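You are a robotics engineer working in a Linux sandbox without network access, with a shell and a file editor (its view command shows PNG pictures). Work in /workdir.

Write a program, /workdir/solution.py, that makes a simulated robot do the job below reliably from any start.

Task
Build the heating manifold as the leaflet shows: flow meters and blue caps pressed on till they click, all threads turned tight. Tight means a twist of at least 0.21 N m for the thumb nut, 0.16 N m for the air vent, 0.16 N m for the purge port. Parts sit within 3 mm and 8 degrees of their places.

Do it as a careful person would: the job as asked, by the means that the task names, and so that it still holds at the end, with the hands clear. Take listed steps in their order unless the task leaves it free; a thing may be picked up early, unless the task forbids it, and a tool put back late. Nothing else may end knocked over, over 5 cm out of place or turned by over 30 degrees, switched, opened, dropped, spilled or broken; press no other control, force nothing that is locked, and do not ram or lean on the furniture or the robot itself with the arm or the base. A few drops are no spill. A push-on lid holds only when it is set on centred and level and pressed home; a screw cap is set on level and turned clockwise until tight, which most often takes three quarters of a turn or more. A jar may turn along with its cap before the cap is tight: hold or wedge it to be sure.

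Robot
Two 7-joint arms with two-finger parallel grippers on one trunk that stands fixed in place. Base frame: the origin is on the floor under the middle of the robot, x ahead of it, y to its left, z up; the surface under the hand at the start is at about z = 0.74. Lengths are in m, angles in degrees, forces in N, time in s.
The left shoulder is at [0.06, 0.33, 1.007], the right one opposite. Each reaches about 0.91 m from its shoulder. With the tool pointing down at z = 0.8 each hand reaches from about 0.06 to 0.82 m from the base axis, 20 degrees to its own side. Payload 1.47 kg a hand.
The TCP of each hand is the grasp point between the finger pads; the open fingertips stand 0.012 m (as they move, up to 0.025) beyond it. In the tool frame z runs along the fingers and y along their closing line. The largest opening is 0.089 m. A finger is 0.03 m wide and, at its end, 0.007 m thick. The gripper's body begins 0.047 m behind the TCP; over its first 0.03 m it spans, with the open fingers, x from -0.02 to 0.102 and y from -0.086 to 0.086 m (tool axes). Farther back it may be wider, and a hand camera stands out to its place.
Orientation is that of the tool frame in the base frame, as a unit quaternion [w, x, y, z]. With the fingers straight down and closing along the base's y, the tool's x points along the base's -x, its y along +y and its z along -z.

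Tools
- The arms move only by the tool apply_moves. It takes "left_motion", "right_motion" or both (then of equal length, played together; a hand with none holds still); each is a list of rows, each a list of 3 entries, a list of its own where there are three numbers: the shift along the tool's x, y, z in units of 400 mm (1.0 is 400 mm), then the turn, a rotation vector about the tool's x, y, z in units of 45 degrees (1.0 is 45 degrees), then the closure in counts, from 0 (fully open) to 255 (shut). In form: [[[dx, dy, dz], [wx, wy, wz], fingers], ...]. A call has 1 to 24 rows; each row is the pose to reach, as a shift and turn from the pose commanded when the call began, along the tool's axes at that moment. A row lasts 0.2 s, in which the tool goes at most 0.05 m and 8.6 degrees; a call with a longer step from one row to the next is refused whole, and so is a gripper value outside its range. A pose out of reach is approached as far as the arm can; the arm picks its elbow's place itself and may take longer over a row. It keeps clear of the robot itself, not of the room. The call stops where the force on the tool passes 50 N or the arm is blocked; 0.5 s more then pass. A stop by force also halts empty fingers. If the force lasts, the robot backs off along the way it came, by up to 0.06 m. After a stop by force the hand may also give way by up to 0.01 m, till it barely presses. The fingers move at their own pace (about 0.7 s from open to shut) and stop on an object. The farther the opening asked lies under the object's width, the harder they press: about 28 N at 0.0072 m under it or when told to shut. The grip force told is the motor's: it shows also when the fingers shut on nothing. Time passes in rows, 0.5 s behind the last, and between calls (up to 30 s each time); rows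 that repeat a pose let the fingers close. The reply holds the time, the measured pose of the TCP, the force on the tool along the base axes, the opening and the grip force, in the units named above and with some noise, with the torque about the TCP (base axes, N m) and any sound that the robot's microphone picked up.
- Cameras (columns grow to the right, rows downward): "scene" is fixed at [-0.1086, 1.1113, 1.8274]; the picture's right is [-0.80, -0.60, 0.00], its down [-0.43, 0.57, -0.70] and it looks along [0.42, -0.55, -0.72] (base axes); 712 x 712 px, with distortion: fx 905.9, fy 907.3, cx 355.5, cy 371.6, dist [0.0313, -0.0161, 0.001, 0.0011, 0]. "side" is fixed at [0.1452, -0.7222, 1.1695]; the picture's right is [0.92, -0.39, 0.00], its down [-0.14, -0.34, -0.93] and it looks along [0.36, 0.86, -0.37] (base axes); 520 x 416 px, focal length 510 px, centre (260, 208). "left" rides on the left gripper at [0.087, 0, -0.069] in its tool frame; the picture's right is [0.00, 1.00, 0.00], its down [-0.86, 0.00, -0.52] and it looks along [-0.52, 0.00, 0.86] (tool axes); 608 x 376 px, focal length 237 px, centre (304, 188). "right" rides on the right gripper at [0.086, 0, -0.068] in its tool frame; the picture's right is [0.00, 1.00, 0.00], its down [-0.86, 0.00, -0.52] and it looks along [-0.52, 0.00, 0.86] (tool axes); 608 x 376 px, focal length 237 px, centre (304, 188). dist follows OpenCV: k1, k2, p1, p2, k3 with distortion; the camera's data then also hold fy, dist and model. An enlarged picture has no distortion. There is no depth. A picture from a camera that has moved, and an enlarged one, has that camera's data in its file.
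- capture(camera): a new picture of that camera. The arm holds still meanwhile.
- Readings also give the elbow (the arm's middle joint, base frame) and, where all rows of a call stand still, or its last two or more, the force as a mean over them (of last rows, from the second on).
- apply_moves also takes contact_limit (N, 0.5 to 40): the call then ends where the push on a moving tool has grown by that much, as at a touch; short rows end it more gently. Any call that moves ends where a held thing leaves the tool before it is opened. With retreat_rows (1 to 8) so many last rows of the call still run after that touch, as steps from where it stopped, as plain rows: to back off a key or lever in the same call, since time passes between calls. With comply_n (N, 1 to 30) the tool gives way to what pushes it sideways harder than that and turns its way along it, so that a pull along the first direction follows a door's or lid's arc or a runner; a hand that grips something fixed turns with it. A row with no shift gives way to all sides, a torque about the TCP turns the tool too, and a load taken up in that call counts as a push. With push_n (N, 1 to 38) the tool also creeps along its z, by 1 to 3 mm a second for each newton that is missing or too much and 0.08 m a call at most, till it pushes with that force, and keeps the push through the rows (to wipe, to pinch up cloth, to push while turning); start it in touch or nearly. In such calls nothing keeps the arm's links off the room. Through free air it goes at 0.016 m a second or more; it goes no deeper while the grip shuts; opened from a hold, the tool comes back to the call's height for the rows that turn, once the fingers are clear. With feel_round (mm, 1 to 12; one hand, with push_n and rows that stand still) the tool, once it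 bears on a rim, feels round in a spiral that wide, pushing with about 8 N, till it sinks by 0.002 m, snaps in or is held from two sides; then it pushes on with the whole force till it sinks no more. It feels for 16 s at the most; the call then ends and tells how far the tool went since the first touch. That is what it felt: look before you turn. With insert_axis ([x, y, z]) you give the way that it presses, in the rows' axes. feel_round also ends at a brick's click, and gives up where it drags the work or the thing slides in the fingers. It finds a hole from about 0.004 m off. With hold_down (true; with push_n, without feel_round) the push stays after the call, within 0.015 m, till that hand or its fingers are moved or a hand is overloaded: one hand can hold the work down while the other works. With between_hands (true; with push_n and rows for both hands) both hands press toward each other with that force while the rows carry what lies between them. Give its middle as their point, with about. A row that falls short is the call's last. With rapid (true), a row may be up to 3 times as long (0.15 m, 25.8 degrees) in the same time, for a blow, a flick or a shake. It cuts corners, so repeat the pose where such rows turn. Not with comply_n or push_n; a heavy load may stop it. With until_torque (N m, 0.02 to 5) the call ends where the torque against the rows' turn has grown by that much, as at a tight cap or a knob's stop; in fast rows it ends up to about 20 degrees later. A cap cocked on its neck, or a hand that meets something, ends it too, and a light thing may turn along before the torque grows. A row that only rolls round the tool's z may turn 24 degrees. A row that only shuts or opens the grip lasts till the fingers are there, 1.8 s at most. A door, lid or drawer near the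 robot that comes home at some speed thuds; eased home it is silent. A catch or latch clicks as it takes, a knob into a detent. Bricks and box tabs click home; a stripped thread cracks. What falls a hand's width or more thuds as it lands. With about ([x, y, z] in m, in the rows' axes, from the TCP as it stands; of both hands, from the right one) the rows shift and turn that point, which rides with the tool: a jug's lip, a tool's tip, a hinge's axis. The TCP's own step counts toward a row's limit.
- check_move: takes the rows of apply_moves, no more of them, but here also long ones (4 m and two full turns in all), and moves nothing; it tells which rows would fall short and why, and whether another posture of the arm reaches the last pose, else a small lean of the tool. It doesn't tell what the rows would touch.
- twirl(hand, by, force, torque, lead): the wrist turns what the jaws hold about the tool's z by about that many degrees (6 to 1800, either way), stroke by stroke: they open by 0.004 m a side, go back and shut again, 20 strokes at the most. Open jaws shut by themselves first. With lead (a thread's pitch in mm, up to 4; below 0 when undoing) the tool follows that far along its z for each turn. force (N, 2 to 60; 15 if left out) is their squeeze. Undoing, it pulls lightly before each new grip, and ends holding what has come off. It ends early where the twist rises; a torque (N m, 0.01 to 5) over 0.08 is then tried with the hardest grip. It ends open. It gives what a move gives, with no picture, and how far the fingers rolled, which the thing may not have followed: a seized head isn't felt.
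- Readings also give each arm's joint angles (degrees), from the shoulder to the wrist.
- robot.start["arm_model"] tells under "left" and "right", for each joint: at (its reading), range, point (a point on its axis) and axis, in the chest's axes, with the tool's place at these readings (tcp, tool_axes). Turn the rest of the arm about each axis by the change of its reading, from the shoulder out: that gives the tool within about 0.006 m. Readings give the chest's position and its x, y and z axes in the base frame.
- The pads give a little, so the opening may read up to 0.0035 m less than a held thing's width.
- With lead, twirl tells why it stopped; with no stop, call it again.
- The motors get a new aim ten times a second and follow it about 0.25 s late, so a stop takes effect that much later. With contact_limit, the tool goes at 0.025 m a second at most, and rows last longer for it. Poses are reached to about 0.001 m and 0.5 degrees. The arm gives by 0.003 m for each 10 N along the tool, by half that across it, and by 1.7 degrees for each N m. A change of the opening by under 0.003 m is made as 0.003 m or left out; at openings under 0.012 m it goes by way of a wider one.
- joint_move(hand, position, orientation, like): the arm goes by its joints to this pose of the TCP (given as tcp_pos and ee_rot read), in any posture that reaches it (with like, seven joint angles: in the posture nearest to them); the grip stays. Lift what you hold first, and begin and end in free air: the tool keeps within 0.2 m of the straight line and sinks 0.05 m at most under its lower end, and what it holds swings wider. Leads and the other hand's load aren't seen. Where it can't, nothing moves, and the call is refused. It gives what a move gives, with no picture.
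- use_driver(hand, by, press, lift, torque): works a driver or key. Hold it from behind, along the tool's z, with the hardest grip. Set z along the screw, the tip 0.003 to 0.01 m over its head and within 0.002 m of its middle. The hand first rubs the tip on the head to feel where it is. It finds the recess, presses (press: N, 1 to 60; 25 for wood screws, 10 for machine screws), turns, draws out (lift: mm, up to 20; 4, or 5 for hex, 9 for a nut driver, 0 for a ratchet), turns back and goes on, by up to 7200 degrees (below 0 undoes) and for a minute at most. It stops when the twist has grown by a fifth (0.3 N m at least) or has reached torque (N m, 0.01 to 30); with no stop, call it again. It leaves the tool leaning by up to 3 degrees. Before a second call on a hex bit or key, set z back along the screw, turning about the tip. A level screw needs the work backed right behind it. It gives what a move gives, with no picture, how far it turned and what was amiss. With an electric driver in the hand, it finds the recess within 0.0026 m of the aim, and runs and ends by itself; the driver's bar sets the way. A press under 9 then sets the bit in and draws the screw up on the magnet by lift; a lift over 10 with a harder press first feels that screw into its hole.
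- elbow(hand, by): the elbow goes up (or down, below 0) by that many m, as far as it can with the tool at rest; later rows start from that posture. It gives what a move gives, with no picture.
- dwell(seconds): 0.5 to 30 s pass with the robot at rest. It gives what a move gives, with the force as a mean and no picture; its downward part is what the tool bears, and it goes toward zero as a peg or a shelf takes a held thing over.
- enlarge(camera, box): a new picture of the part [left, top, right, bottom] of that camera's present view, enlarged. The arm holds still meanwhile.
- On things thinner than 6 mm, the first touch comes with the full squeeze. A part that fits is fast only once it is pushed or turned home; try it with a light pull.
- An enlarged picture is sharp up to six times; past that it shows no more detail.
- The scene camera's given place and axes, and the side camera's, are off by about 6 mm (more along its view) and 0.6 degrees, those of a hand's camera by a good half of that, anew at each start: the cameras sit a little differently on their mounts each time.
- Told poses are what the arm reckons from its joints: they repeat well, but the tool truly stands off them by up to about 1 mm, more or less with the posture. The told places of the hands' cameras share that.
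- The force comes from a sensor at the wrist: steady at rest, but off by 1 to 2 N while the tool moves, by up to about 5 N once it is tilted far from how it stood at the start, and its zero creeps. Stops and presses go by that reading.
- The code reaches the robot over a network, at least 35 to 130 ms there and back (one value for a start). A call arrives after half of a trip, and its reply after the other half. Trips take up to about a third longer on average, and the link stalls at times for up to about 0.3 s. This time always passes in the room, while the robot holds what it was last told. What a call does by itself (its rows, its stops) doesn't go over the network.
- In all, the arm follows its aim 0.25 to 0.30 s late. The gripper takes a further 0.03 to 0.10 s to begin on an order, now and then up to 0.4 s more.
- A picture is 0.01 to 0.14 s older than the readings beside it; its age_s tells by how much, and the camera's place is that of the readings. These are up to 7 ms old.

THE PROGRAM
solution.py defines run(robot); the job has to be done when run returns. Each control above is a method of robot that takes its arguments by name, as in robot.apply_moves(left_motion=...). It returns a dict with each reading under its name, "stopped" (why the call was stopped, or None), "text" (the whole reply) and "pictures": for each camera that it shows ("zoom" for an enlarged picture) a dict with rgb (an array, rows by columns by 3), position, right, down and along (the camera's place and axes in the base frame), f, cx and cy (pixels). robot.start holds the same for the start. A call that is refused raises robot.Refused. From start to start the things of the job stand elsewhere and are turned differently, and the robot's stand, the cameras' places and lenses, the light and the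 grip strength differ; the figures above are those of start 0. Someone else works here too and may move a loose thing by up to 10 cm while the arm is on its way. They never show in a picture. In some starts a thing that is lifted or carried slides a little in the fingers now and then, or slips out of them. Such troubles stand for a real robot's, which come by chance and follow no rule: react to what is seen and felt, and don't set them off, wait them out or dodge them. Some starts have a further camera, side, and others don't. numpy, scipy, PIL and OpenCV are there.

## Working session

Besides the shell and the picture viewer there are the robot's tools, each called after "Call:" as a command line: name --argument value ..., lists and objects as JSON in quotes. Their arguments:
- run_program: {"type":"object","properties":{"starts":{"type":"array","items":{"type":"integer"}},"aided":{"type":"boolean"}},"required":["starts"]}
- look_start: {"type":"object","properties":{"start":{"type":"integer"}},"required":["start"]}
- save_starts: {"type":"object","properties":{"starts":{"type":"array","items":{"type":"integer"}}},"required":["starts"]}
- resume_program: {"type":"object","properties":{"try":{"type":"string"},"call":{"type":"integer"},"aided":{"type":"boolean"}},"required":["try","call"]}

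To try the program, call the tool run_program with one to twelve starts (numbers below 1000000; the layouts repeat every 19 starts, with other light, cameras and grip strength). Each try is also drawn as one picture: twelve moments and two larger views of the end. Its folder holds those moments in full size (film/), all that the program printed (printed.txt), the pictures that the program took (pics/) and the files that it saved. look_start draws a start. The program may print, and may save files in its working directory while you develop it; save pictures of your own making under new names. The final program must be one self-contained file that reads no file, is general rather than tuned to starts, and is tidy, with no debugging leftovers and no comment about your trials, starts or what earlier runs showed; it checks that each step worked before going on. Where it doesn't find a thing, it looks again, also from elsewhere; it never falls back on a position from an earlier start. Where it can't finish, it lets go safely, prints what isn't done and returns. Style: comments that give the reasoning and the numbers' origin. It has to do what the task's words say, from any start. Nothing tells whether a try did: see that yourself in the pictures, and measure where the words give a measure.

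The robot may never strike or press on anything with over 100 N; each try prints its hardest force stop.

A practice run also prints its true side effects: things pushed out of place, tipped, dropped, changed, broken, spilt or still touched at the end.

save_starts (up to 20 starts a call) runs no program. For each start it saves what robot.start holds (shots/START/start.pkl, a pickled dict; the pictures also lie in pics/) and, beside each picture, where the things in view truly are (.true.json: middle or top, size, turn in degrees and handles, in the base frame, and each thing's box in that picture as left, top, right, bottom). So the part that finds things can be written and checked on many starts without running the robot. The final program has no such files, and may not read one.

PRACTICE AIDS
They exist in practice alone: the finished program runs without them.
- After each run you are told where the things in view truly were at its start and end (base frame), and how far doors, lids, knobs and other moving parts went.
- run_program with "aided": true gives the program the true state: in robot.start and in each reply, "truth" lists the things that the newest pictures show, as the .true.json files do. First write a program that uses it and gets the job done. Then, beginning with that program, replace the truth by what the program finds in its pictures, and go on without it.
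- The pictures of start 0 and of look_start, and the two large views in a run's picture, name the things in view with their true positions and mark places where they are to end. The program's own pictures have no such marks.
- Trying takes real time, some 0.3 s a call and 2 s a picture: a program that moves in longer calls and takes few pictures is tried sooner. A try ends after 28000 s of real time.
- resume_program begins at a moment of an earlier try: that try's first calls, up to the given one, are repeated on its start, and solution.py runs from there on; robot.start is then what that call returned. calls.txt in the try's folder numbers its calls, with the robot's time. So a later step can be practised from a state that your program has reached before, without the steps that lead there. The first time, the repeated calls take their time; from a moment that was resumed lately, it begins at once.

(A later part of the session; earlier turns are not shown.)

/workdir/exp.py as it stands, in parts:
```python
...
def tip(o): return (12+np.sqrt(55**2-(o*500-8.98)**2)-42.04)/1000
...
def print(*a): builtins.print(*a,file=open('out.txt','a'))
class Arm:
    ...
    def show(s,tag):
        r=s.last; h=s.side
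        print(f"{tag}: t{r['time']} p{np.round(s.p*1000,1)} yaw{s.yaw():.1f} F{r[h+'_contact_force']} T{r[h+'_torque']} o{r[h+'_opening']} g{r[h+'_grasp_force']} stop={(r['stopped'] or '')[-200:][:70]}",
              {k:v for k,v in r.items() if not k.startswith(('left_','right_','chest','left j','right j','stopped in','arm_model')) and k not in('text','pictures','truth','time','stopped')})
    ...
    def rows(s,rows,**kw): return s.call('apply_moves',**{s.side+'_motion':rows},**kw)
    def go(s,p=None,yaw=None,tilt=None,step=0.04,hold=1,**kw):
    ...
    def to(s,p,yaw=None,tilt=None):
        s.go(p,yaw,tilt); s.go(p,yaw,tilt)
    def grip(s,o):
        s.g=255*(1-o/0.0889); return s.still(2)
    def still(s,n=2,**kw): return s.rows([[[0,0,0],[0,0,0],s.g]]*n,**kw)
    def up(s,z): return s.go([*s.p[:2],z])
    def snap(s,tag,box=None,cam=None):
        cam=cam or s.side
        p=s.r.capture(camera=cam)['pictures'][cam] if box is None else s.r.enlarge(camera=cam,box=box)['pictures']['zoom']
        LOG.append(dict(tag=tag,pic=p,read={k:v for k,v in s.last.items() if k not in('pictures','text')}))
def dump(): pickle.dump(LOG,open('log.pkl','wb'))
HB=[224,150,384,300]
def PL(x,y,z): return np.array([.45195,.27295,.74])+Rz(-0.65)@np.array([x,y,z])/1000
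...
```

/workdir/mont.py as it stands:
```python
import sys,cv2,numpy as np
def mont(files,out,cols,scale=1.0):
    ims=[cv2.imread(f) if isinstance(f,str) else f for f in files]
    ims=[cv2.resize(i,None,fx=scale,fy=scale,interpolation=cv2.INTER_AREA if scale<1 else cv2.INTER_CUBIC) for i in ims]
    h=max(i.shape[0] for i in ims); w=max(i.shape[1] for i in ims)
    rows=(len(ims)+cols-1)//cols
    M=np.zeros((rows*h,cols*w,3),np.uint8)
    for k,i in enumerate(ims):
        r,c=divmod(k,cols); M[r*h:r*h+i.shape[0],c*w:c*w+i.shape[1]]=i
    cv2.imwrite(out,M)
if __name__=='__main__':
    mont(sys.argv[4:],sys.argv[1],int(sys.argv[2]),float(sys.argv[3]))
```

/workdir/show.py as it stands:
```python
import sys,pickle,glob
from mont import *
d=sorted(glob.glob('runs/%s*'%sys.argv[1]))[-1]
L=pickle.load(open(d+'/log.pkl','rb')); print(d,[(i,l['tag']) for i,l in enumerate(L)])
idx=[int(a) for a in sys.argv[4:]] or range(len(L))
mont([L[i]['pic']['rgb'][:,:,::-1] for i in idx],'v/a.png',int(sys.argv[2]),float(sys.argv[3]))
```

Call:
resume_program --try "011_start0" --call 255 --aided true

```text
start 0: the program ran to its end; ended at 686 s after 39 calls; force stops 0; side effects: mf insert is still touched; picture: runs/013_start0/film.png
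truly, at the start (base frame, m): back plate middle [0.452, 0.273, 0.777], turned -90.0 degrees; supply bar middle [0.451, 0.473, 0.764], turned 0.0 degrees; return bar middle [0.49, 0.0, 0.764], turned -1.0 degrees; clamp strap middle [0.322, 0.348, 0.745], turned -7.0 degrees; clamp strap middle [0.312, 0.21, 0.745], turned -9.0 degrees; lock ring middle [0.297, 0.681, 0.746], turned 53.0 degrees; valve insert middle [0.298, -0.233, 0.754], turned 32.0 degrees; lock ring middle [0.33, 0.738, 0.746], turned 57.0 degrees; valve insert middle [0.317, 0.072, 0.754], turned 54.0 degrees; lock ring middle [0.491, 0.655, 0.746], turned -175.0 degrees; valve insert middle [0.421, 0.087, 0.754], turned 44.0 degrees; thumb nut middle [0.607, 0.14, 0.747], turned 133.0 degrees; thumb nut middle [0.673, -0.105, 0.747], turned 84.0 degrees; flow meter middle [0.672, 0.62, 0.749], turned 134.0 degrees; valve cap middle [0.464, -0.289, 0.756], turned 177.0 degrees; flow meter middle [0.369, 0.663, 0.749], turned -164.0 degrees
truly, at the end (base frame, m): back plate middle [0.452, 0.273, 0.777], turned -91.0 degrees; supply bar middle [0.403, 0.283, 0.778], turned -91.0 degrees; return bar middle [0.502, 0.282, 0.778], turned -90.0 degrees; clamp strap middle [0.453, 0.396, 0.793], turned 89.0 degrees; clamp strap middle [0.451, 0.151, 0.793], turned 89.0 degrees; lock ring middle [0.297, 0.681, 0.746], turned 53.0 degrees; valve insert middle [0.298, -0.233, 0.754], turned 32.0 degrees; lock ring middle [0.33, 0.738, 0.746], turned 57.0 degrees; valve insert middle [0.495, 0.253, 0.81], turned 144.0 degrees; lock ring middle [0.412, 0.353, 0.816], turned -174.0 degrees; valve insert middle [0.496, 0.353, 0.811], turned 132.0 degrees; thumb nut middle [0.451, 0.151, 0.805],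 turned -168.0 degrees; thumb nut middle [0.673, -0.105, 0.747], turned 84.0 degrees; flow meter middle [0.672, 0.62, 0.749], turned 134.0 degrees; valve cap middle [0.464, -0.289, 0.756], turned 177.0 degrees; flow meter middle [0.411, 0.354, 0.819], turned 0.0 degrees
```

```bash
cd /workdir; cat $(ls -d runs/* | tail -1)/out.txt | cut -c1-150
```

```text
start: t641.9 p[316.2  72.4 899.8] yaw90.2 F[0.2, -0.7, -1.2] T[0.12, 0.04, 0.0] o0.0186 g27.2 stop= {}
over: t648.6 p[493.9 252.5 842.6] yaw179.4 F[0.5, -0.6, -0.9] T[0.1, 0.08, 0.0] o0.0186 g28.4 stop= {}
0 [493.8 252.6 841.2] depth -1.2 [ 0.1  0.1 -0.1] [0.08, 0.06, 0.0] None [([0.494, 0.253, 0.817], 1)]
1 [493.8 252.6 841.3] depth -1.3 [ 0.1  0.2 -0.1] [0.08, 0.07, 0.0] None [([0.494, 0.253, 0.817], 1)]
2 [493.8 252.6 840.4] depth -0.4 [ 0.   0.1 -0.2] [0.11, 0.01, 0.01] None [([0.494, 0.253, 0.816], 1)]
3 [493.8 252.8 839.2] depth 0.8 [ 0.1  0.1 -0.3] [0.07, 0.06, 0.0] None [([0.494, 0.253, 0.815], 1)]
4 [493.9 252.8 839.3] depth 0.7 [ 0.2  0.1 -0.2] [0.1, 0.07, 0.0] None [([0.494, 0.253, 0.815], 1)]
5 [494.1 252.7 838.8] depth 1.2 [ 0.4 -0.   1.3] [0.1, 0.03, 0.01] None [([0.495, 0.253, 0.814], 1)]
6 [494.1 252.7 838.8] depth 1.2 [-0.1  0.2  2.9] [0.13, 0.07, 0.01] None [([0.495, 0.253, 0.814], 1)]
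7 [494.2 252.7 838.8] depth 1.2 [-1.1  0.3  5. ] [0.11, 0.12, 0.01] None [([0.495, 0.253, 0.814], 1)]
8 [494.2 252.7 838.8] depth 1.2 [-1.1  0.3  5. ] [0.1, 0.1, 0.0] None [([0.495, 0.253, 0.814], 1)]
9 [494.2 252.7 838.7] depth 1.3 [-1.8  0.4  6.5] [0.15, 0.1, 0.01] None [([0.495, 0.253, 0.814], 1)]
10 [494.1 252.7 838.7] depth 1.3 [-1.8  1.4  8.4] [0.18, 0.11, 0.0] None [([0.495, 0.253, 0.814], 1)]
11 [494.1 252.7 838.7] depth 1.3 [-1.6  1.4  8.3] [0.16, 0.1, 0.0] None [([0.495, 0.253, 0.814], 1)]
12 [494.  252.7 838.7] depth 1.3 [-1.4  0.6  9.6] [0.13, 0.07, 0.01] None [([0.495, 0.253, 0.814], 1)]
13 [494.  252.8 838.6] depth 1.4 [-2.4  0.7 11.6] [0.1, 0.07, 0.01] None [([0.495, 0.253, 0.814], 1)]
14 [494.  252.8 838.6] depth 1.4 [-2.3  0.7 11.6] [0.1, 0.12, 0.01] None [([0.495, 0.253, 0.814], 1)]
15 [493.9 252.8 838.5] depth 1.5 [-3.4  0.9 13.7] [0.12, 0.13, 0.01] None [([0.495, 0.253, 0.814], 1)]
16 [493.8 252.5 836.1] depth 3.9 [-2.   0.6 10.5] [0.11, 0.1, -0.01] None [([0.495, 0.253, 0.812], 1)]
17 [493.8 252.6 836.1] depth 3.9 [-1.4 -0.4 10.9] [0.08, 0.11, 0.0] None [([0.495, 0.253, 0.812], 1)]
18 [493.8 252.6 836.1] depth 3.9 [-2.3 -0.3 12.9] [0.07, 0.09, 0.0] None [([0.495, 0.253, 0.812], 1)]
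19 [493.7 252.6 836.1] depth 3.9 [-0.9  0.6 12.3] [0.11, 0.04, 0.0] None [([0.495, 0.253, 0.812], 1)]
20 [493.7 252.6 835.9] depth 4.1 [-1.7  0.7 14. ] [0.11, 0.08, 0.01] None [([0.495, 0.253, 0.811], 1)]
21 [493.9 252.5 834.7] depth 5.3 [-1.8  0.7 14.3] [0.11, 0.07, -0.01] None [([0.495, 0.253, 0.81], 1)]
22 [493.9 252.5 834.7] depth 5.3 [-1.8  0.8 14.3] [0.11, 0.08, 0.0] None [([0.495, 0.253, 0.81], 1)]
23 [493.9 252.6 834.7] depth 5.3 [-1.5 -0.2 15.7] [0.08, 0.1, 0.0] None [([0.495, 0.253, 0.81], 1)]
24 [493.9 252.6 834.7] depth 5.3 [-2.4 -0.1 17.8] [0.09, 0.1, 0.0] None [([0.495, 0.253, 0.81], 1)]
25 [493.9 252.6 834.7] depth 5.3 [-2.4 -0.2 17.7] [0.1, 0.09, 0.0] None [([0.495, 0.253, 0.81], 1)]
26 [493.8 252.6 834.6] depth 5.4 [-1.   0.6 17.2] [0.1, 0.08, -0.01] None [([0.495, 0.253, 0.81], 1)]
27 [493.8 252.6 834.6] depth 5.4 [-0.7  0.6 17. ] [0.12, 0.07, -0.01] None [([0.495, 0.253, 0.81], 1)]
28 [493.8 252.6 834.6] depth 5.4 [-0.6  0.6 17. ] [0.13, 0.03, -0.01] None [([0.495, 0.253, 0.81], 1)]
29 [493.8 252.6 834.6] depth 5.4 [-0.6  0.6 17. ] [0.12, 0.04, -0.01] None [([0.495, 0.253, 0.81], 1)]
```

```bash
cd /workdir; tail -2 runs/013_start0/calls.txt; cat >> exp.py <<'E'

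def F(A): return np.array(A.last['left_mean force'])
def nudge(A,d,**kw): return A.rows([[(A.R.T@np.array(d)/400).tolist(),[0,0,0],A.g]]*3,**kw)
def near(A,name,q): return [(t['centre'],t['tilt']) for t in A.last.get('truth',[]) if t['name']==name and np.hypot(*(np.array(t['centre'][:2])-q))<.02]
def press(A,q,ztop,name,o=0.0,fmax=40,n=26):
    A.up(.9); A.grip(o); z=ztop+tip(o); A.to([*q,z+.005],179.35,0); A.still(3); F0=F(A); A.show('over')
    A.go([*q,z-.01],contact_limit=3); A.still(3)
    for k in range(n):
        f=F(A)-F0
        if f[2]>fmax: break
        nudge(A,[f[0]*.3,f[1]*.3,-1.5]); print(k,np.round(A.p*1000,1),'top',round((A.p[2]-tip(o)-.74)*1000,1),np.round(F(A)-F0,1),A.last.get('heard'),near(A,name,q))
    A.snap('pressed',HB); A.up(.9); print(near(A,name,q))
E
cat exp.py > solution.py; cat >> solution.py <<'E'
def run(robot):
    A=Arm(robot); A.show('start'); q=A.p[:2]
    nudge(A,[0,0,8]); A.grip(.032); A.up(.9); A.snap('s',[204,60,404,224])
    press(A,q,.824,'valve insert')
    A.grip(.04); A.snap('s',[204,60,404,224])
    press(A,PL(42.3,30,0)[:2],.824,'valve insert')
    A.grip(.04); A.snap('s',[204,60,404,224])
    A.up(.95); A.go([.3,.45,1.0]); A.snap('side',[130,150,330,310],'side')
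    dump()
E
```

```text
293 686.0 s apply_moves
294 686.1 s enlarge
```

View /workdir/runs/013_start0/film.png

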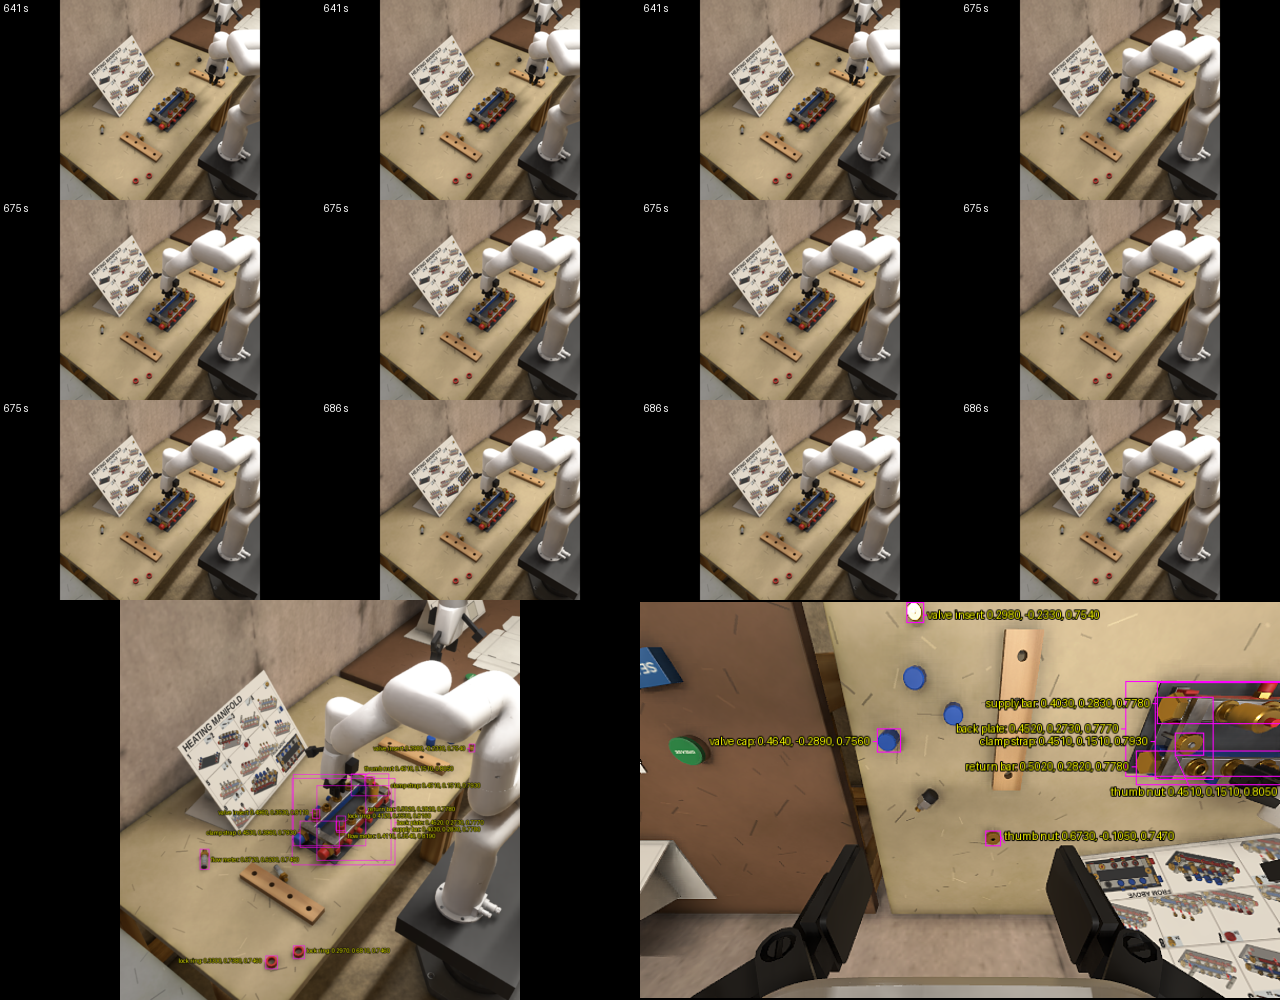

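Call:
resume_program --try "013_start0" --call 293 --aided true

```text
start 0: the program ran to its end; ended at 780 s after 80 calls; force stops 1, the hardest at 50 N; side effects: none; picture: runs/014_start0/film.png
truly, at the start (base frame, m): back plate middle [0.452, 0.273, 0.777], turned -90.0 degrees; supply bar middle [0.451, 0.473, 0.764], turned 0.0 degrees; return bar middle [0.49, 0.0, 0.764], turned -1.0 degrees; clamp strap middle [0.322, 0.348, 0.745], turned -7.0 degrees; clamp strap middle [0.312, 0.21, 0.745], turned -9.0 degrees; lock ring middle [0.297, 0.681, 0.746], turned 53.0 degrees; valve insert middle [0.298, -0.233, 0.754], turned 32.0 degrees; lock ring middle [0.33, 0.738, 0.746], turned 57.0 degrees; valve insert middle [0.317, 0.072, 0.754], turned 54.0 degrees; lock ring middle [0.491, 0.655, 0.746], turned -175.0 degrees; valve insert middle [0.421, 0.087, 0.754], turned 44.0 degrees; thumb nut middle [0.607, 0.14, 0.747], turned 133.0 degrees; thumb nut middle [0.673, -0.105, 0.747], turned 84.0 degrees; flow meter middle [0.672, 0.62, 0.749], turned 134.0 degrees; valve cap middle [0.464, -0.289, 0.756], turned 177.0 degrees; flow meter middle [0.369, 0.663, 0.749], turned -164.0 degrees
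truly, at the end (base frame, m): back plate middle [0.452, 0.273, 0.777], turned -91.0 degrees; supply bar middle [0.403, 0.283, 0.778], turned -91.0 degrees; return bar middle [0.502, 0.282, 0.778], turned -90.0 degrees; clamp strap middle [0.453, 0.396, 0.793], turned 89.0 degrees; clamp strap middle [0.451, 0.151, 0.793], turned 89.0 degrees; lock ring middle [0.297, 0.681, 0.746], turned 53.0 degrees; valve insert middle [0.298, -0.233, 0.754], turned 32.0 degrees; lock ring middle [0.33, 0.738, 0.746], turned 57.0 degrees; valve insert middle [0.494, 0.253, 0.804], turned 144.0 degrees; lock ring middle [0.412, 0.353, 0.816], turned -174.0 degrees; valve insert middle [0.496, 0.353, 0.811], turned 132.0 degrees; thumb nut middle [0.451, 0.151, 0.805], turned -168.0 degrees; thumb nut middle [0.673, -0.105, 0.747], turned 84.0 degrees; flow meter middle [0.672, 0.62, 0.749], turned 134.0 degrees; valve cap middle [0.464, -0.289, 0.756], turned 177.0 degrees; flow meter middle [0.411, 0.354, 0.819], turned 0.0 degrees
```

```bash
cd /workdir; cat $(ls -d runs/* | tail -1)/out.txt | cut -c1-150; python3 show.py 014 2 1.0
```

```text
start: t686.0 p[493.6 252.5 834.7] yaw179.4 F[-0.3, 0.0, 15.9] T[0.12, 0.04, -0.01] o0.0186 g27.2 stop= {}
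over: t696.3 p[494.5 252.  853. ] yaw179.5 F[0.1, -0.6, -0.9] T[0.1, 0.02, 0.0] o0.0 g23.0 stop= {}
0 [493.7 252.5 847.5] top 83.3 [-0.5  0.   2.4] None [([0.495, 0.253, 0.81], 1)]
1 [493.7 252.5 847.4] top 83.2 [-2.3  0.4  6.8] None [([0.495, 0.253, 0.81], 1)]
2 [493.8 252.5 847.3] top 83.1 [-3.4  0.6  8.9] None [([0.495, 0.253, 0.81], 1)]
3 [493.8 252.5 847.2] top 83.0 [-2.8  0.7 11.5] None [([0.495, 0.253, 0.81], 1)]
4 [493.8 252.5 847.2] top 83.0 [-1.4  0.5 12.3] None [([0.495, 0.253, 0.81], 1)]
5 [493.8 252.5 847.2] top 83.0 [-2.1  0.6 14.2] None [([0.495, 0.253, 0.81], 2)]
6 [494.1 252.5 847.1] top 82.9 [-1.6  0.2 16.8] None [([0.495, 0.253, 0.81], 2)]
7 [494.1 252.6 847.1] top 82.9 [-0.8 -0.5 18. ] None [([0.495, 0.253, 0.81], 3)]
8 [494.7 252.8 846.7] top 82.5 [-1.   0.4 20.9] None [([0.495, 0.253, 0.81], 4)]
9 [495.3 252.4 845.9] top 81.7 [-0.3  0.2 21.2] None [([0.495, 0.253, 0.809], 6)]
10 [495.6 252.5 844.8] top 80.6 [ 0.1 -0.1 21.6] None [([0.495, 0.253, 0.808], 7)]
11 [495.6 252.5 844.7] top 80.5 [-0.1  0.7 23.7] None [([0.495, 0.253, 0.808], 7)]
12 [495.7 252.5 844.7] top 80.5 [-1.   0.9 25.6] None [([0.495, 0.253, 0.808], 7)]
13 [495.7 252.5 844.6] top 80.4 [-1.8  0.  28.9] None [([0.495, 0.253, 0.808], 8)]
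14 [495.8 252.6 844.5] top 80.3 [-2.9  0.4 31. ] None [([0.495, 0.253, 0.808], 8)]
15 [495.7 252.9 844.3] top 80.1 [-2.2  0.4 33.8] None [([0.495, 0.253, 0.807], 8)]
16 [495.5 253.  843.9] top 79.7 [-1.5  1.2 35.1] None [([0.495, 0.253, 0.807], 7)]
17 [495.4 253.  843.6] top 79.4 [-2.4  1.3 37. ] None [([0.495, 0.253, 0.807], 7)]
18 [493.4 253.4 841.4] top 77.2 [-3.9 -0.8 39.6] None [([0.494, 0.253, 0.804], 1)]
19 [493.8 253.3 841.3] top 77.1 [-1.6  0.3  5.1] None [([0.494, 0.253, 0.804], 1)]
20 [493.7 253.3 841.2] top 77.0 [0.1 0.2 5.9] None [([0.494, 0.253, 0.804], 1)]
21 [493.7 253.3 841.1] top 76.9 [-1.7  0.5  9.7] None [([0.494, 0.253, 0.804], 1)]
22 [493.7 253.3 841.1] top 76.9 [-2.8  0.7 11.9] None [([0.494, 0.253, 0.804], 1)]
23 [493.7 253.3 841. ] top 76.8 [-2.3  0.6 14.5] None [([0.494, 0.253, 0.804], 1)]
24 [493.7 253.3 841. ] top 76.8 [-3.3  0.9 16.5] None [([0.494, 0.253, 0.804], 1)]
25 [493.6 253.3 841. ] top 76.8 [-2.9  0.8 19.2] None [([0.494, 0.253, 0.804], 1)]
[([0.494, 0.253, 0.804], 1)]
over: t739.6 p[495.3 302.4 854.1] yaw179.4 F[-0.1, -0.6, -1.1] T[0.1, 0.01, 0.0] o0.0 g22.6 stop= {'stops so far': '1, the hardest at 50 N'}
0 [494.1 302.5 836.2] top 72.0 [ 0.2 -0.1  0.1] None []
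1 [494.5 302.5 834.2] top 70.0 [ 0.1 -0.1  0.1] None []
2 [494.3 302.5 833.4] top 69.2 [ 0.1 -0.2  0.2] None []
3 [494.3 302.5 832.3] top 68.1 [ 0.2 -0.3  0.2] None []
4 [494.7 302.5 830.3] top 66.1 [ 0.1 -0.1  0.1] None []
5 [494.5 302.6 829.1] top 64.9 [ 0.  -0.2  0.1] None []
6 [494.7 302.5 827.2] top 63.0 [ 0.1 -0.   0. ] None []
7 [494.7 302.3 826.1] top 61.9 [ 0.2  0.3 -0.2] None []
8 [495.1 302.4 825.5] top 61.3 [-0.3  0.2  2.6] None []
9 [495.1 302.4 825.5] top 61.3 [-2.2  0.4  6.1] None []
10 [495.  302.4 825.5] top 61.3 [-1.2  0.2  7.4] None []
11 [495.1 302.4 825.5] top 61.3 [-2.6  0.3 10.9] None []
12 [495.1 302.4 825.5] top 61.3 [-3.7  0.5 13.6] None []
13 [495.  302.4 825.5] top 61.3 [-3.   0.3 15.7] None []
14 [495.  302.4 825.5] top 61.3 [-1.6 -0.  16.9] None []
15 [495.  302.4 825.5] top 61.3 [-3.2  0.1 20.6] None []
16 [494.9 302.4 825.5] top 61.3 [-1.7 -0.1 21.8] None []
17 [494.9 302.4 825.5] top 61.3 [-2.4 -0.1 23.7] None []
18 [494.9 302.4 825.5] top 61.3 [-2.8  1.  27.2] None []
19 [494.8 302.4 825.5] top 61.3 [-2.   0.7 29.8] None []
20 [494.8 302.4 825.5] top 61.3 [-1.4 -0.4 31.4] None []
21 [494.8 302.4 825.5] top 61.3 [-3.  -0.3 35. ] None []
22 [494.8 302.4 825.5] top 61.3 [-2.7  0.8 36.9] None []
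23 [494.8 302.4 825.5] top 61.3 [-1.9  0.4 39.5] None []
24 [494.7 302.4 825.5] top 61.3 [-2.1 -0.2 41.4] None []
[]
runs/014_start0 [(0, 's'), (1, 'pressed'), (2, 's'), (3, 'pressed'), (4, 's'), (5, 'side')]
```

View /workdir/v/a.png

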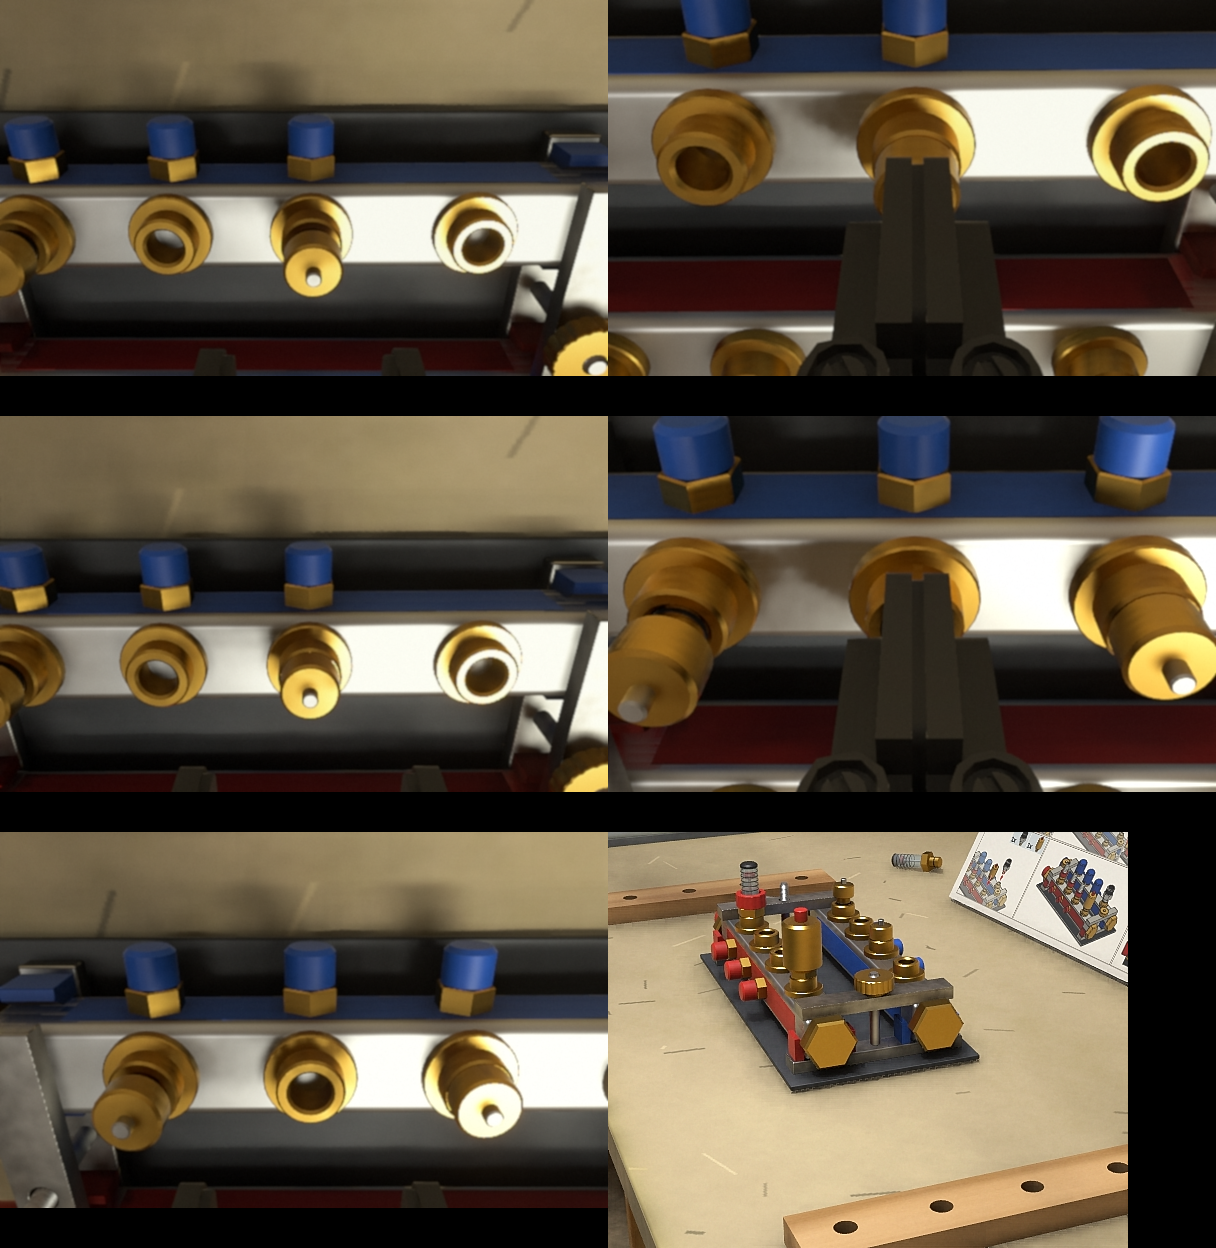

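```bash
cd /workdir; cat exp.py > solution.py; cat >> solution.py <<'E'
def st(A,tag,z,F0,q): print(tag,np.round(A.p*1000,1),'depth',round((z-A.p[2])*1000,1),np.round(np.array(A.last['left_contact_force'])-F0,1),A.last['left_torque'],A.last.get('heard'),near(A,'valve insert',q),(A.last['stopped'] or '')[:50])
def run(robot):
    A=Arm(robot); A.show('start')
    T=PL(42.3,-20,62); z=T[2]+.013+tip(.019); q=np.array([.4938,.2527])
    A.go([*q,.92],179.35); A.to([*q,z+.002],179.35,0); A.still(3); F0=F(A); A.show('over')
    A.go([*q,z-.015],contact_limit=3); st(A,'touch',z,F0,q)
    for f in (4,4,8,8,12,12,16):
        A.rows([[[0,0,0],[0,0,a/45],A.g] for a in (8,16,8,0,-8,-16,-8,0,8,16,8,0,-8,-16,-8,0)],push_n=f); st(A,'twist%d'%f,z,F0,q)
    for k in range(14):
        nudge(A,[0,0,2]); st(A,'pull',z,F0,q)
    A.to([*q,z+.002],179.35,0); A.go([*q,z-.015],contact_limit=3); st(A,'touch',z,F0,q)
    A.grip(.03); st(A,'release',z,F0,q); A.still(5); st(A,'release',z,F0,q); A.snap('s',HB)
    dump()
E
```

```text
(no output)
```

Call:
resume_program --try "011_start0" --call 255 --aided true

```text
start 0: the program ran to its end; ended at 703 s after 32 calls; force stops 0; side effects: none; picture: runs/015_start0/film.png
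truly, at the start (base frame, m): back plate middle [0.452, 0.273, 0.777], turned -90.0 degrees; supply bar middle [0.451, 0.473, 0.764], turned 0.0 degrees; return bar middle [0.49, 0.0, 0.764], turned -1.0 degrees; clamp strap middle [0.322, 0.348, 0.745], turned -7.0 degrees; clamp strap middle [0.312, 0.21, 0.745], turned -9.0 degrees; lock ring middle [0.297, 0.681, 0.746], turned 53.0 degrees; valve insert middle [0.298, -0.233, 0.754], turned 32.0 degrees; lock ring middle [0.33, 0.738, 0.746], turned 57.0 degrees; valve insert middle [0.317, 0.072, 0.754], turned 54.0 degrees; lock ring middle [0.491, 0.655, 0.746], turned -175.0 degrees; valve insert middle [0.421, 0.087, 0.754], turned 44.0 degrees; thumb nut middle [0.607, 0.14, 0.747], turned 133.0 degrees; thumb nut middle [0.673, -0.105, 0.747], turned 84.0 degrees; flow meter middle [0.672, 0.62, 0.749], turned 134.0 degrees; valve cap middle [0.464, -0.289, 0.756], turned 177.0 degrees; flow meter middle [0.369, 0.663, 0.749], turned -164.0 degrees
truly, at the end (base frame, m): back plate middle [0.451, 0.273, 0.777], turned -91.0 degrees; supply bar middle [0.402, 0.283, 0.778], turned -91.0 degrees; return bar middle [0.501, 0.282, 0.778], turned -91.0 degrees; clamp strap middle [0.453, 0.395, 0.793], turned 89.0 degrees; clamp strap middle [0.45, 0.151, 0.793], turned 89.0 degrees; lock ring middle [0.297, 0.681, 0.746], turned 53.0 degrees; valve insert middle [0.298, -0.233, 0.754], turned 32.0 degrees; lock ring middle [0.33, 0.738, 0.746], turned 57.0 degrees; valve insert middle [0.492, 0.253, 0.812], turned 147.0 degrees; lock ring middle [0.411, 0.353, 0.816], turned -166.0 degrees; valve insert middle [0.495, 0.352, 0.811], turned 132.0 degrees; thumb nut middle [0.449, 0.151, 0.805],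 turned -168.0 degrees; thumb nut middle [0.673, -0.105, 0.747], turned 84.0 degrees; flow meter middle [0.672, 0.62, 0.749], turned 134.0 degrees; valve cap middle [0.464, -0.289, 0.756], turned 177.0 degrees; flow meter middle [0.411, 0.354, 0.819], turned 0.0 degrees
```

```bash
cd /workdir; cat $(ls -d runs/* | tail -1)/out.txt | cut -c1-150
```

```text
start: t641.9 p[316.2  72.4 899.8] yaw90.2 F[0.2, -0.7, -1.2] T[0.12, 0.04, 0.0] o0.0186 g27.2 stop= {}
over: t648.6 p[493.9 252.5 842.6] yaw179.4 F[0.5, -0.6, -0.9] T[0.1, 0.08, 0.0] o0.0186 g28.4 stop= {}
touch [494.  252.5 837.7] depth 2.3 [ 0.6  0.  -0.4] [0.1, 0.02, 0.01] None [([0.495, 0.253, 0.813], 1)] stopped in row 1 (left hand): the force on th
twist4 [494.  252.8 834.4] depth 5.6 [-2.4  0.3  4.1] [0.13, 0.05, 0.13] None [([0.495, 0.253, 0.81], 1)] 
twist4 [494.3 252.7 832.5] depth 7.5 [-1.6  0.1  3.7] [0.11, 0.16, 0.16] None [([0.495, 0.253, 0.808], 1)] 
twist8 [494.5 252.8 829.2] depth 10.8 [-2.8  1.5  7.5] [0.16, 0.09, 0.16] None [([0.495, 0.253, 0.805], 2)] 
twist8 [495.7 252.6 827.1] depth 12.9 [0.6 0.6 6.1] [0.08, 0.04, 0.15] None [([0.495, 0.253, 0.804], 0)] 
twist12 [497.2 252.7 825.6] depth 14.4 [-2.   2.6 13.9] [0.2, 0.16, 0.13] None [([0.495, 0.253, 0.804], 0)] 
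twist12 [497.7 252.7 825.7] depth 14.3 [-1.2  1.1 13.6] [0.12, 0.1, 0.17] None [([0.495, 0.253, 0.804], 0)] 
twist16 [498.6 252.7 825.7] depth 14.3 [-1.7  2.1 18.2] [0.18, 0.19, 0.12] None [([0.495, 0.253, 0.804], 0)] 
pull [498.6 252.7 825.7] depth 14.3 [ 1.1  1.  13.8] [0.21, 0.1, 0.1] None [([0.495, 0.253, 0.804], 0)] 
pull [498.5 252.7 825.8] depth 14.2 [3.3 0.8 9.6] [0.19, 0.06, 0.07] None [([0.495, 0.253, 0.804], 0)] 
pull [498.5 252.7 825.8] depth 14.2 [5.1 0.3 5.4] [0.19, -0.04, 0.07] None [([0.495, 0.253, 0.804], 0)] 
pull [498.2 252.7 825.8] depth 14.2 [ 6.5 -0.1  1.7] [0.17, -0.12, 0.08] None [([0.494, 0.253, 0.804], 0)] 
pull [498.  252.6 825.7] depth 14.3 [ 7.5  0.9 -1.9] [0.16, -0.16, 0.05] None [([0.494, 0.253, 0.804], 0)] 
pull [497.9 252.6 825.7] depth 14.3 [ 9.5  0.6 -6.3] [0.15, -0.28, 0.01] None [([0.494, 0.253, 0.804], 0)] 
pull [497.5 252.7 825.9] depth 14.1 [11.2  0.4 -9.9] [0.1, -0.28, 0.0] None [([0.494, 0.253, 0.804], 1)] 
pull [496.9 252.9 826.3] depth 13.7 [ 10.8  -1.1 -12.8] [0.09, -0.3, -0.02] None [([0.493, 0.253, 0.804], 2)] 
pull [495.5 252.2 827.7] depth 12.3 [ 10.   -1.  -13.9] [0.07, -0.26, 0.0] None [([0.492, 0.253, 0.806], 3)] 
pull [495.  252.5 828.6] depth 11.4 [  8.9  -1.8 -14.8] [0.06, -0.28, 0.02] None [([0.491, 0.253, 0.806], 3)] 
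pull [494.1 252.5 829.7] depth 10.3 [  8.3  -1.7 -14.9] [0.06, -0.22, 0.02] None [([0.49, 0.253, 0.808], 4)] 
pull [493.4 252.5 831.2] depth 8.8 [  6.6  -1.7 -16.3] [0.09, -0.23, 0.02] None [([0.49, 0.253, 0.809], 4)] 
pull [492.5 252.5 832.5] depth 7.5 [  5.5  -1.4 -16.7] [0.07, -0.18, 0.02] None [([0.489, 0.253, 0.81], 5)] 
pull [492.1 252.6 833.3] depth 6.7 [  5.3  -1.4 -17. ] [0.06, -0.17, 0.02] None [([0.488, 0.253, 0.811], 5)] 
touch [496.1 252.7 836. ] depth 4.0 [ 2.8 -0.3 -4.7] [0.06, -0.04, 0.01] None [([0.492, 0.253, 0.812], 2)] stopped in row 1 (left hand): the force on 
release [496.1 252.6 836. ] depth 4.0 [-0.1  0.3  0.5] [0.06, 0.03, 0.0] None [([0.492, 0.253, 0.812], 2)] 
release [496.1 252.6 836. ] depth 4.0 [-0.2  0.3  0.4] [0.06, 0.01, 0.0] None [([0.492, 0.253, 0.812], 2)] 
```

```bash
cd /workdir
df -h . | tail -1; cat t5.py | head -40; python3 -c "
import pickle,json,glob,numpy as np
s=pickle.load(open('shots/0/start.pkl','rb'))
for j in s['arm_model']['left']['joints'] if 'joints' in s['arm_model']['left'] else [s['arm_model']['left']]: print(j)
for k in range(19):
    T={}
    for f in glob.glob('shots/%d/pics/*.true.json'%k):
        for t in json.load(open(f))['things']: T[(t['name'],tuple(t['centre']))]=t
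    P=np.array([c[:2] for n,c in T]); dl=np.hypot(P[:,0]-.06,P[:,1]-.33); dr=np.hypot(P[:,0]-.06,P[:,1]+.33)
    s=pickle.load(open('shots/%d/start.pkl'%k,'rb'))
    print(k,len(T),P.min(0),P.max(0),'far',np.minimum(dl,dr).max().round(3),'near',np.minimum(dl,dr).min().round(3),[(n[:3],c[:2],round(np.hypot(c[0]-.06,c[1]-.33),2)) for n,c in T if n in('back plate','return bar')],np.round(s['left_tcp_pos'],2),np.round(s['right_tcp_pos'],2),s['left_joint angles'][6],s['right_joint angles'][6])
"
```

```text
/dev/vda        252G  1.7G   80G   3% /
import t4
from t4 import *
X=[]
for s in range(19):
  d=pickle.load(open(f'shots/{s}/start.pkl','rb'))
  for h in('left','right'):
    t4.L[:]=[dict(pic=d['pictures'][h],read={'left_opening':d[h+'_opening']})]; t4.C.clear()
    y=np.array([12,14.89,1.59,4.07,2.13,15.39,4.18,6.96,7.37,7.39,13.93,38,0])
    x=fit(np.zeros(6),[0],lambda x,k:scene(np.r_[x,0,y],k),lambda x,k:camf(np.r_[x,0,y],k),sig=(4,3,2,1,0.5,0.3),prior=[.2,.2,.2,.2,.2,.2])
    X.append(x)
X=np.array(X); print(X[:8].round(1)); print(X.mean(0),X.std(0),abs(X).max(0))
{'at': [35.89, -26.43, -16.21, 125.38, -7.27, 80.31, -157.53], 'range': [[-175.0, 175.0], [-116.0, 118.0], [-175.0, 175.0], [-3.0, 181.0], [-175.0, 175.0], [-95.0, 178.0], [-175.0, 175.0]], 'point': [[0.06, 0.33, 0.0], [0.06, 0.33, 0.0], [-0.0457, 0.4065, 0.2624], [-0.0005, 0.3919, 0.2848], [0.3271, 0.2665, 0.3023], [0.3271, 0.2665, 0.3023], [0.3971, 0.2375, 0.2052]], 'axis': [[0.0, 0.0, -1.0], [0.5863, 0.8101, 0.0], [0.3606, -0.261, -0.8955], [0.3604, 0.9245, -0.1243], [-0.9102, 0.3777, 0.17], [0.3833, 0.9236, 0.0004], [0.0015, -0.001, 1.0]], 'slides': [False, False, False, False, False, False, False], 'tcp': [0.3969, 0.2376, 0.0554], 'tool_axes': [[-1.0, 0.0012, 0.0015], [0.0012, 1.0, 0.001], [-0.0015, 0.001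, -1.0]]}
0 16 [ 0.297 -0.289] [0.673 0.738] far 0.677 near 0.257 [('bac', (0.452, 0.273), np.float64(0.4)), ('ret', (0.49, 0.0), np.float64(0.54))] [0.4  0.24 1.06] [ 0.43 -0.18  1.08] -157.5 -139.6
1 16 [ 0.232 -0.222] [0.646 0.634] far 0.645 near 0.185 [('bac', (0.404, 0.171), np.float64(0.38)), ('ret', (0.398, -0.053), np.float64(0.51))] [0.37 0.28 1.1 ] [ 0.38 -0.1   1.08] -145.5 -141.0
2 16 [ 0.287 -0.373] [0.676 0.622] far 0.618 near 0.229 [('bac', (0.48, 0.091), np.float64(0.48)), ('ret', (0.441, -0.145), np.float64(0.61))] [0.46 0.08 1.01] [ 0.39 -0.24  1.07] -148.1 -138.8
3 16 [ 0.228 -0.365] [0.599 0.659] far 0.622 near 0.179 [('bac', (0.415, 0.145), np.float64(0.4)), ('ret', (0.401, -0.082), np.float64(0.53))] [0.45 0.11 1.01] [ 0.42 -0.2   1.01] -151.0 -138.5
4 16 [ 0.321 -0.213] [0.694 0.711] far 0.658 near 0.304 [('bac', (0.515, 0.195), np.float64(0.47)), ('ret', (0.549, -0.035), np.float64(0.61))] [0.39 0.25 1.08] [ 0.38 -0.09  1.08] -134.4 -141.6
5 16 [ 0.324 -0.254] [0.648 0.782] far 0.654 near 0.265 [('bac', (0.474, 0.241), np.float64(0.42)), ('ret', (0.428, 0.008), np.float64(0.49))] [0.43 0.32 1.03] [ 0.45 -0.11  1.04] -159.6 -150.0
6 16 [ 0.286 -0.233] [0.691 0.756] far 0.699 near 0.249 [('bac', (0.445, 0.197), np.float64(0.41)), ('ret', (0.465, -0.032), np.float64(0.54))] [0.42 0.2  1.08] [ 0.4  -0.23  1.06] -155.5 -138.8
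7 16 [ 0.228 -0.258] [0.67  0.674] far 0.628 near 0.192 [('bac', (0.414, 0.234), np.float64(0.37)), ('ret', (0.426, 0.002), np.float64(0.49))] [0.51 0.42 1.  ] [ 0.38 -0.07  1.06] 167.9 -141.4
8 16 [ 0.251 -0.198] [0.669 0.644] far 0.657 near 0.193 [('bac', (0.392, 0.223), np.float64(0.35)), ('ret', (0.377, -0.017), np.float64(0.47))] [0.38 0.26 1.1 ] [ 0.46 -0.07  1.04] -154.6 -147.0
9 16 [ 0.394 -0.257] [0.787 0.773] far 0.788 near 0.334 [('bac', (0.539, 0.272), np.float64(0.48)), ('ret', (0.597, -0.011), np.float64(0.64))] [0.46 0.22 1.01] [ 0.43 -0.17  1.04] -148.6 -140.2
10 16 [ 0.286 -0.302] [0.662 0.637] far 0.611 near 0.275 [('bac', (0.458, 0.157), np.float64(0.43)), ('ret', (0.496, -0.068), np.float64(0.59))] [0.4  0.23 1.07] [ 0.37 -0.13  1.08] -156.8 -138.5
11 16 [ 0.274 -0.252] [0.672 0.735] far 0.659 near 0.265 [('bac', (0.463, 0.272), np.float64(0.41)), ('ret', (0.43, 0.008), np.float64(0.49))] [0.42 0.19 1.01] [ 0.45 -0.21  1.  ] -154.5 -138.6
12 16 [ 0.388 -0.161] [0.787 0.752] far 0.801 near 0.337 [('bac', (0.583, 0.268), np.float64(0.53)), ('ret', (0.587, -0.008), np.float64(0.63))] [0.43 0.18 1.05] [ 0.36 -0.15  1.09] -153.5 -139.7
13 16 [ 0.337 -0.21 ] [0.721 0.811] far 0.719 near 0.294 [('bac', (0.528, 0.286), np.float64(0.47)), ('ret', (0.501, 0.065), np.float64(0.51))] [0.36 0.29 1.1 ] [ 0.39 -0.06  1.1 ] -148.3 -140.6
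14 16 [ 0.263 -0.228] [0.659 0.76 ] far 0.669 near 0.225 [('bac', (0.444, 0.278), np.float64(0.39)), ('ret', (0.383, 0.039), np.float64(0.43))] [0.45 0.3  1.03] [ 0.38 -0.1   1.09] -154.5 -140.2
15 16 [ 0.285 -0.184] [0.679 0.803] far 0.623 near 0.26 [('bac', (0.475, 0.312), np.float64(0.42)), ('ret', (0.437, 0.074), np.float64(0.46))] [0.4  0.35 1.09] [ 0.46 -0.06  1.  ] -138.4 -145.9
16 16 [ 0.33  -0.312] [0.656 0.703] far 0.637 near 0.299 [('bac', (0.512, 0.197), np.float64(0.47)), ('ret', (0.47, -0.047), np.float64(0.56))] [0.42 0.19 1.07] [ 0.38 -0.1   1.1 ] -154.8 -140.7
17 16 [ 0.224 -0.282] [0.623 0.727] far 0.608 near 0.202 [('bac', (0.422, 0.22), np.float64(0.38)), ('ret', (0.38, -0.007), np.float64(0.46))] [0.5  0.33 1.03] [ 0.48 -0.12  1.03] -162.4 -153.5
18 16 [ 0.381 -0.144] [0.815 0.773] far 0.801 near 0.367 [('bac', (0.551, 0.254), np.float64(0.5)), ('ret', (0.607, 0.002), np.float64(0.64))] [0.42 0.28 1.03] [ 0.37 -0.12  1.08] -164.8 -138.5
```

```bash
cd /workdir; python3 -c "
import pickle,json,glob,numpy as np
for k in range(19):
    T={}
    for f in glob.glob('shots/%d/pics/*.true.json'%k):
        for t in json.load(open(f))['things']: T[(t['name'],tuple(t['centre']))]=t
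    for (n,c),t in T.items():
        d=min(np.hypot(c[0]-.06,c[1]-.33),np.hypot(c[0]-.06,c[1]+.33))
        if d>.68 or d<.23: print(k,n,c,round(d,3),'head',t['yaw'],'az',round(np.degrees(np.arctan2(c[1]-np.sign(c[1])*.33,c[0]-.06))))
"; python3 mont.py v/a.png 2 1.15 shots/{9,12,18}/pics/000_{right,left}.png
```

```text
1 clamp strap (0.245, 0.327, 0.745) 0.185 head 167.0 az -1
1 lock ring (0.232, 0.464, 0.746) 0.218 head -172.0 az 38
2 valve cap (0.287, -0.36, 0.756) 0.229 head -71.0 az -8
3 lock ring (0.287, 0.297, 0.746) 0.229 head -123.0 az -8
3 lock ring (0.228, 0.393, 0.746) 0.179 head 173.0 az 21
6 lock ring (0.691, 0.63, 0.746) 0.699 head 28.0 az 25
7 clamp strap (0.251, 0.351, 0.745) 0.192 head -170.0 az 6
7 clamp strap (0.228, 0.188, 0.745) 0.22 head -179.0 az -40
8 clamp strap (0.251, 0.356, 0.745) 0.193 head -18.0 az 8
9 lock ring (0.658, 0.773, 0.746) 0.744 head 150.0 az 37
9 lock ring (0.749, 0.552, 0.746) 0.724 head 129.0 az 18
9 valve insert (0.787, -0.026, 0.754) 0.788 head 135.0 az 23
9 thumb nut (0.748, 0.165, 0.747) 0.708 head -59.0 az -13
12 lock ring (0.787, 0.666, 0.746) 0.801 head -67.0 az 25
12 lock ring (0.67, 0.691, 0.746) 0.709 head -164.0 az 31
12 thumb nut (0.742, 0.116, 0.747) 0.715 head 14.0 az -17
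12 thumb nut (0.733, 0.212, 0.747) 0.683 head 28.0 az -10
12 valve cap (0.73, -0.115, 0.756) 0.704 head -39.0 az 18
13 lock ring (0.623, 0.761, 0.746) 0.709 head -96.0 az 37
13 lock ring (0.721, 0.614, 0.746) 0.719 head -85.0 az 23
14 valve insert (0.263, 0.233, 0.754) 0.225 head -72.0 az -26
17 clamp strap (0.26, 0.357, 0.745) 0.202 head -8.0 az 8
18 lock ring (0.726, 0.608, 0.746) 0.722 head 66.0 az 23
18 lock ring (0.815, 0.597, 0.746) 0.801 head -65.0 az 19
18 lock ring (0.679, 0.773, 0.746) 0.761 head -127.0 az 36
18 thumb nut (0.74, 0.279, 0.747) 0.682 head 48.0 az -4
18 valve cap (0.712, -0.094, 0.756) 0.693 head -26.0 az 20
```

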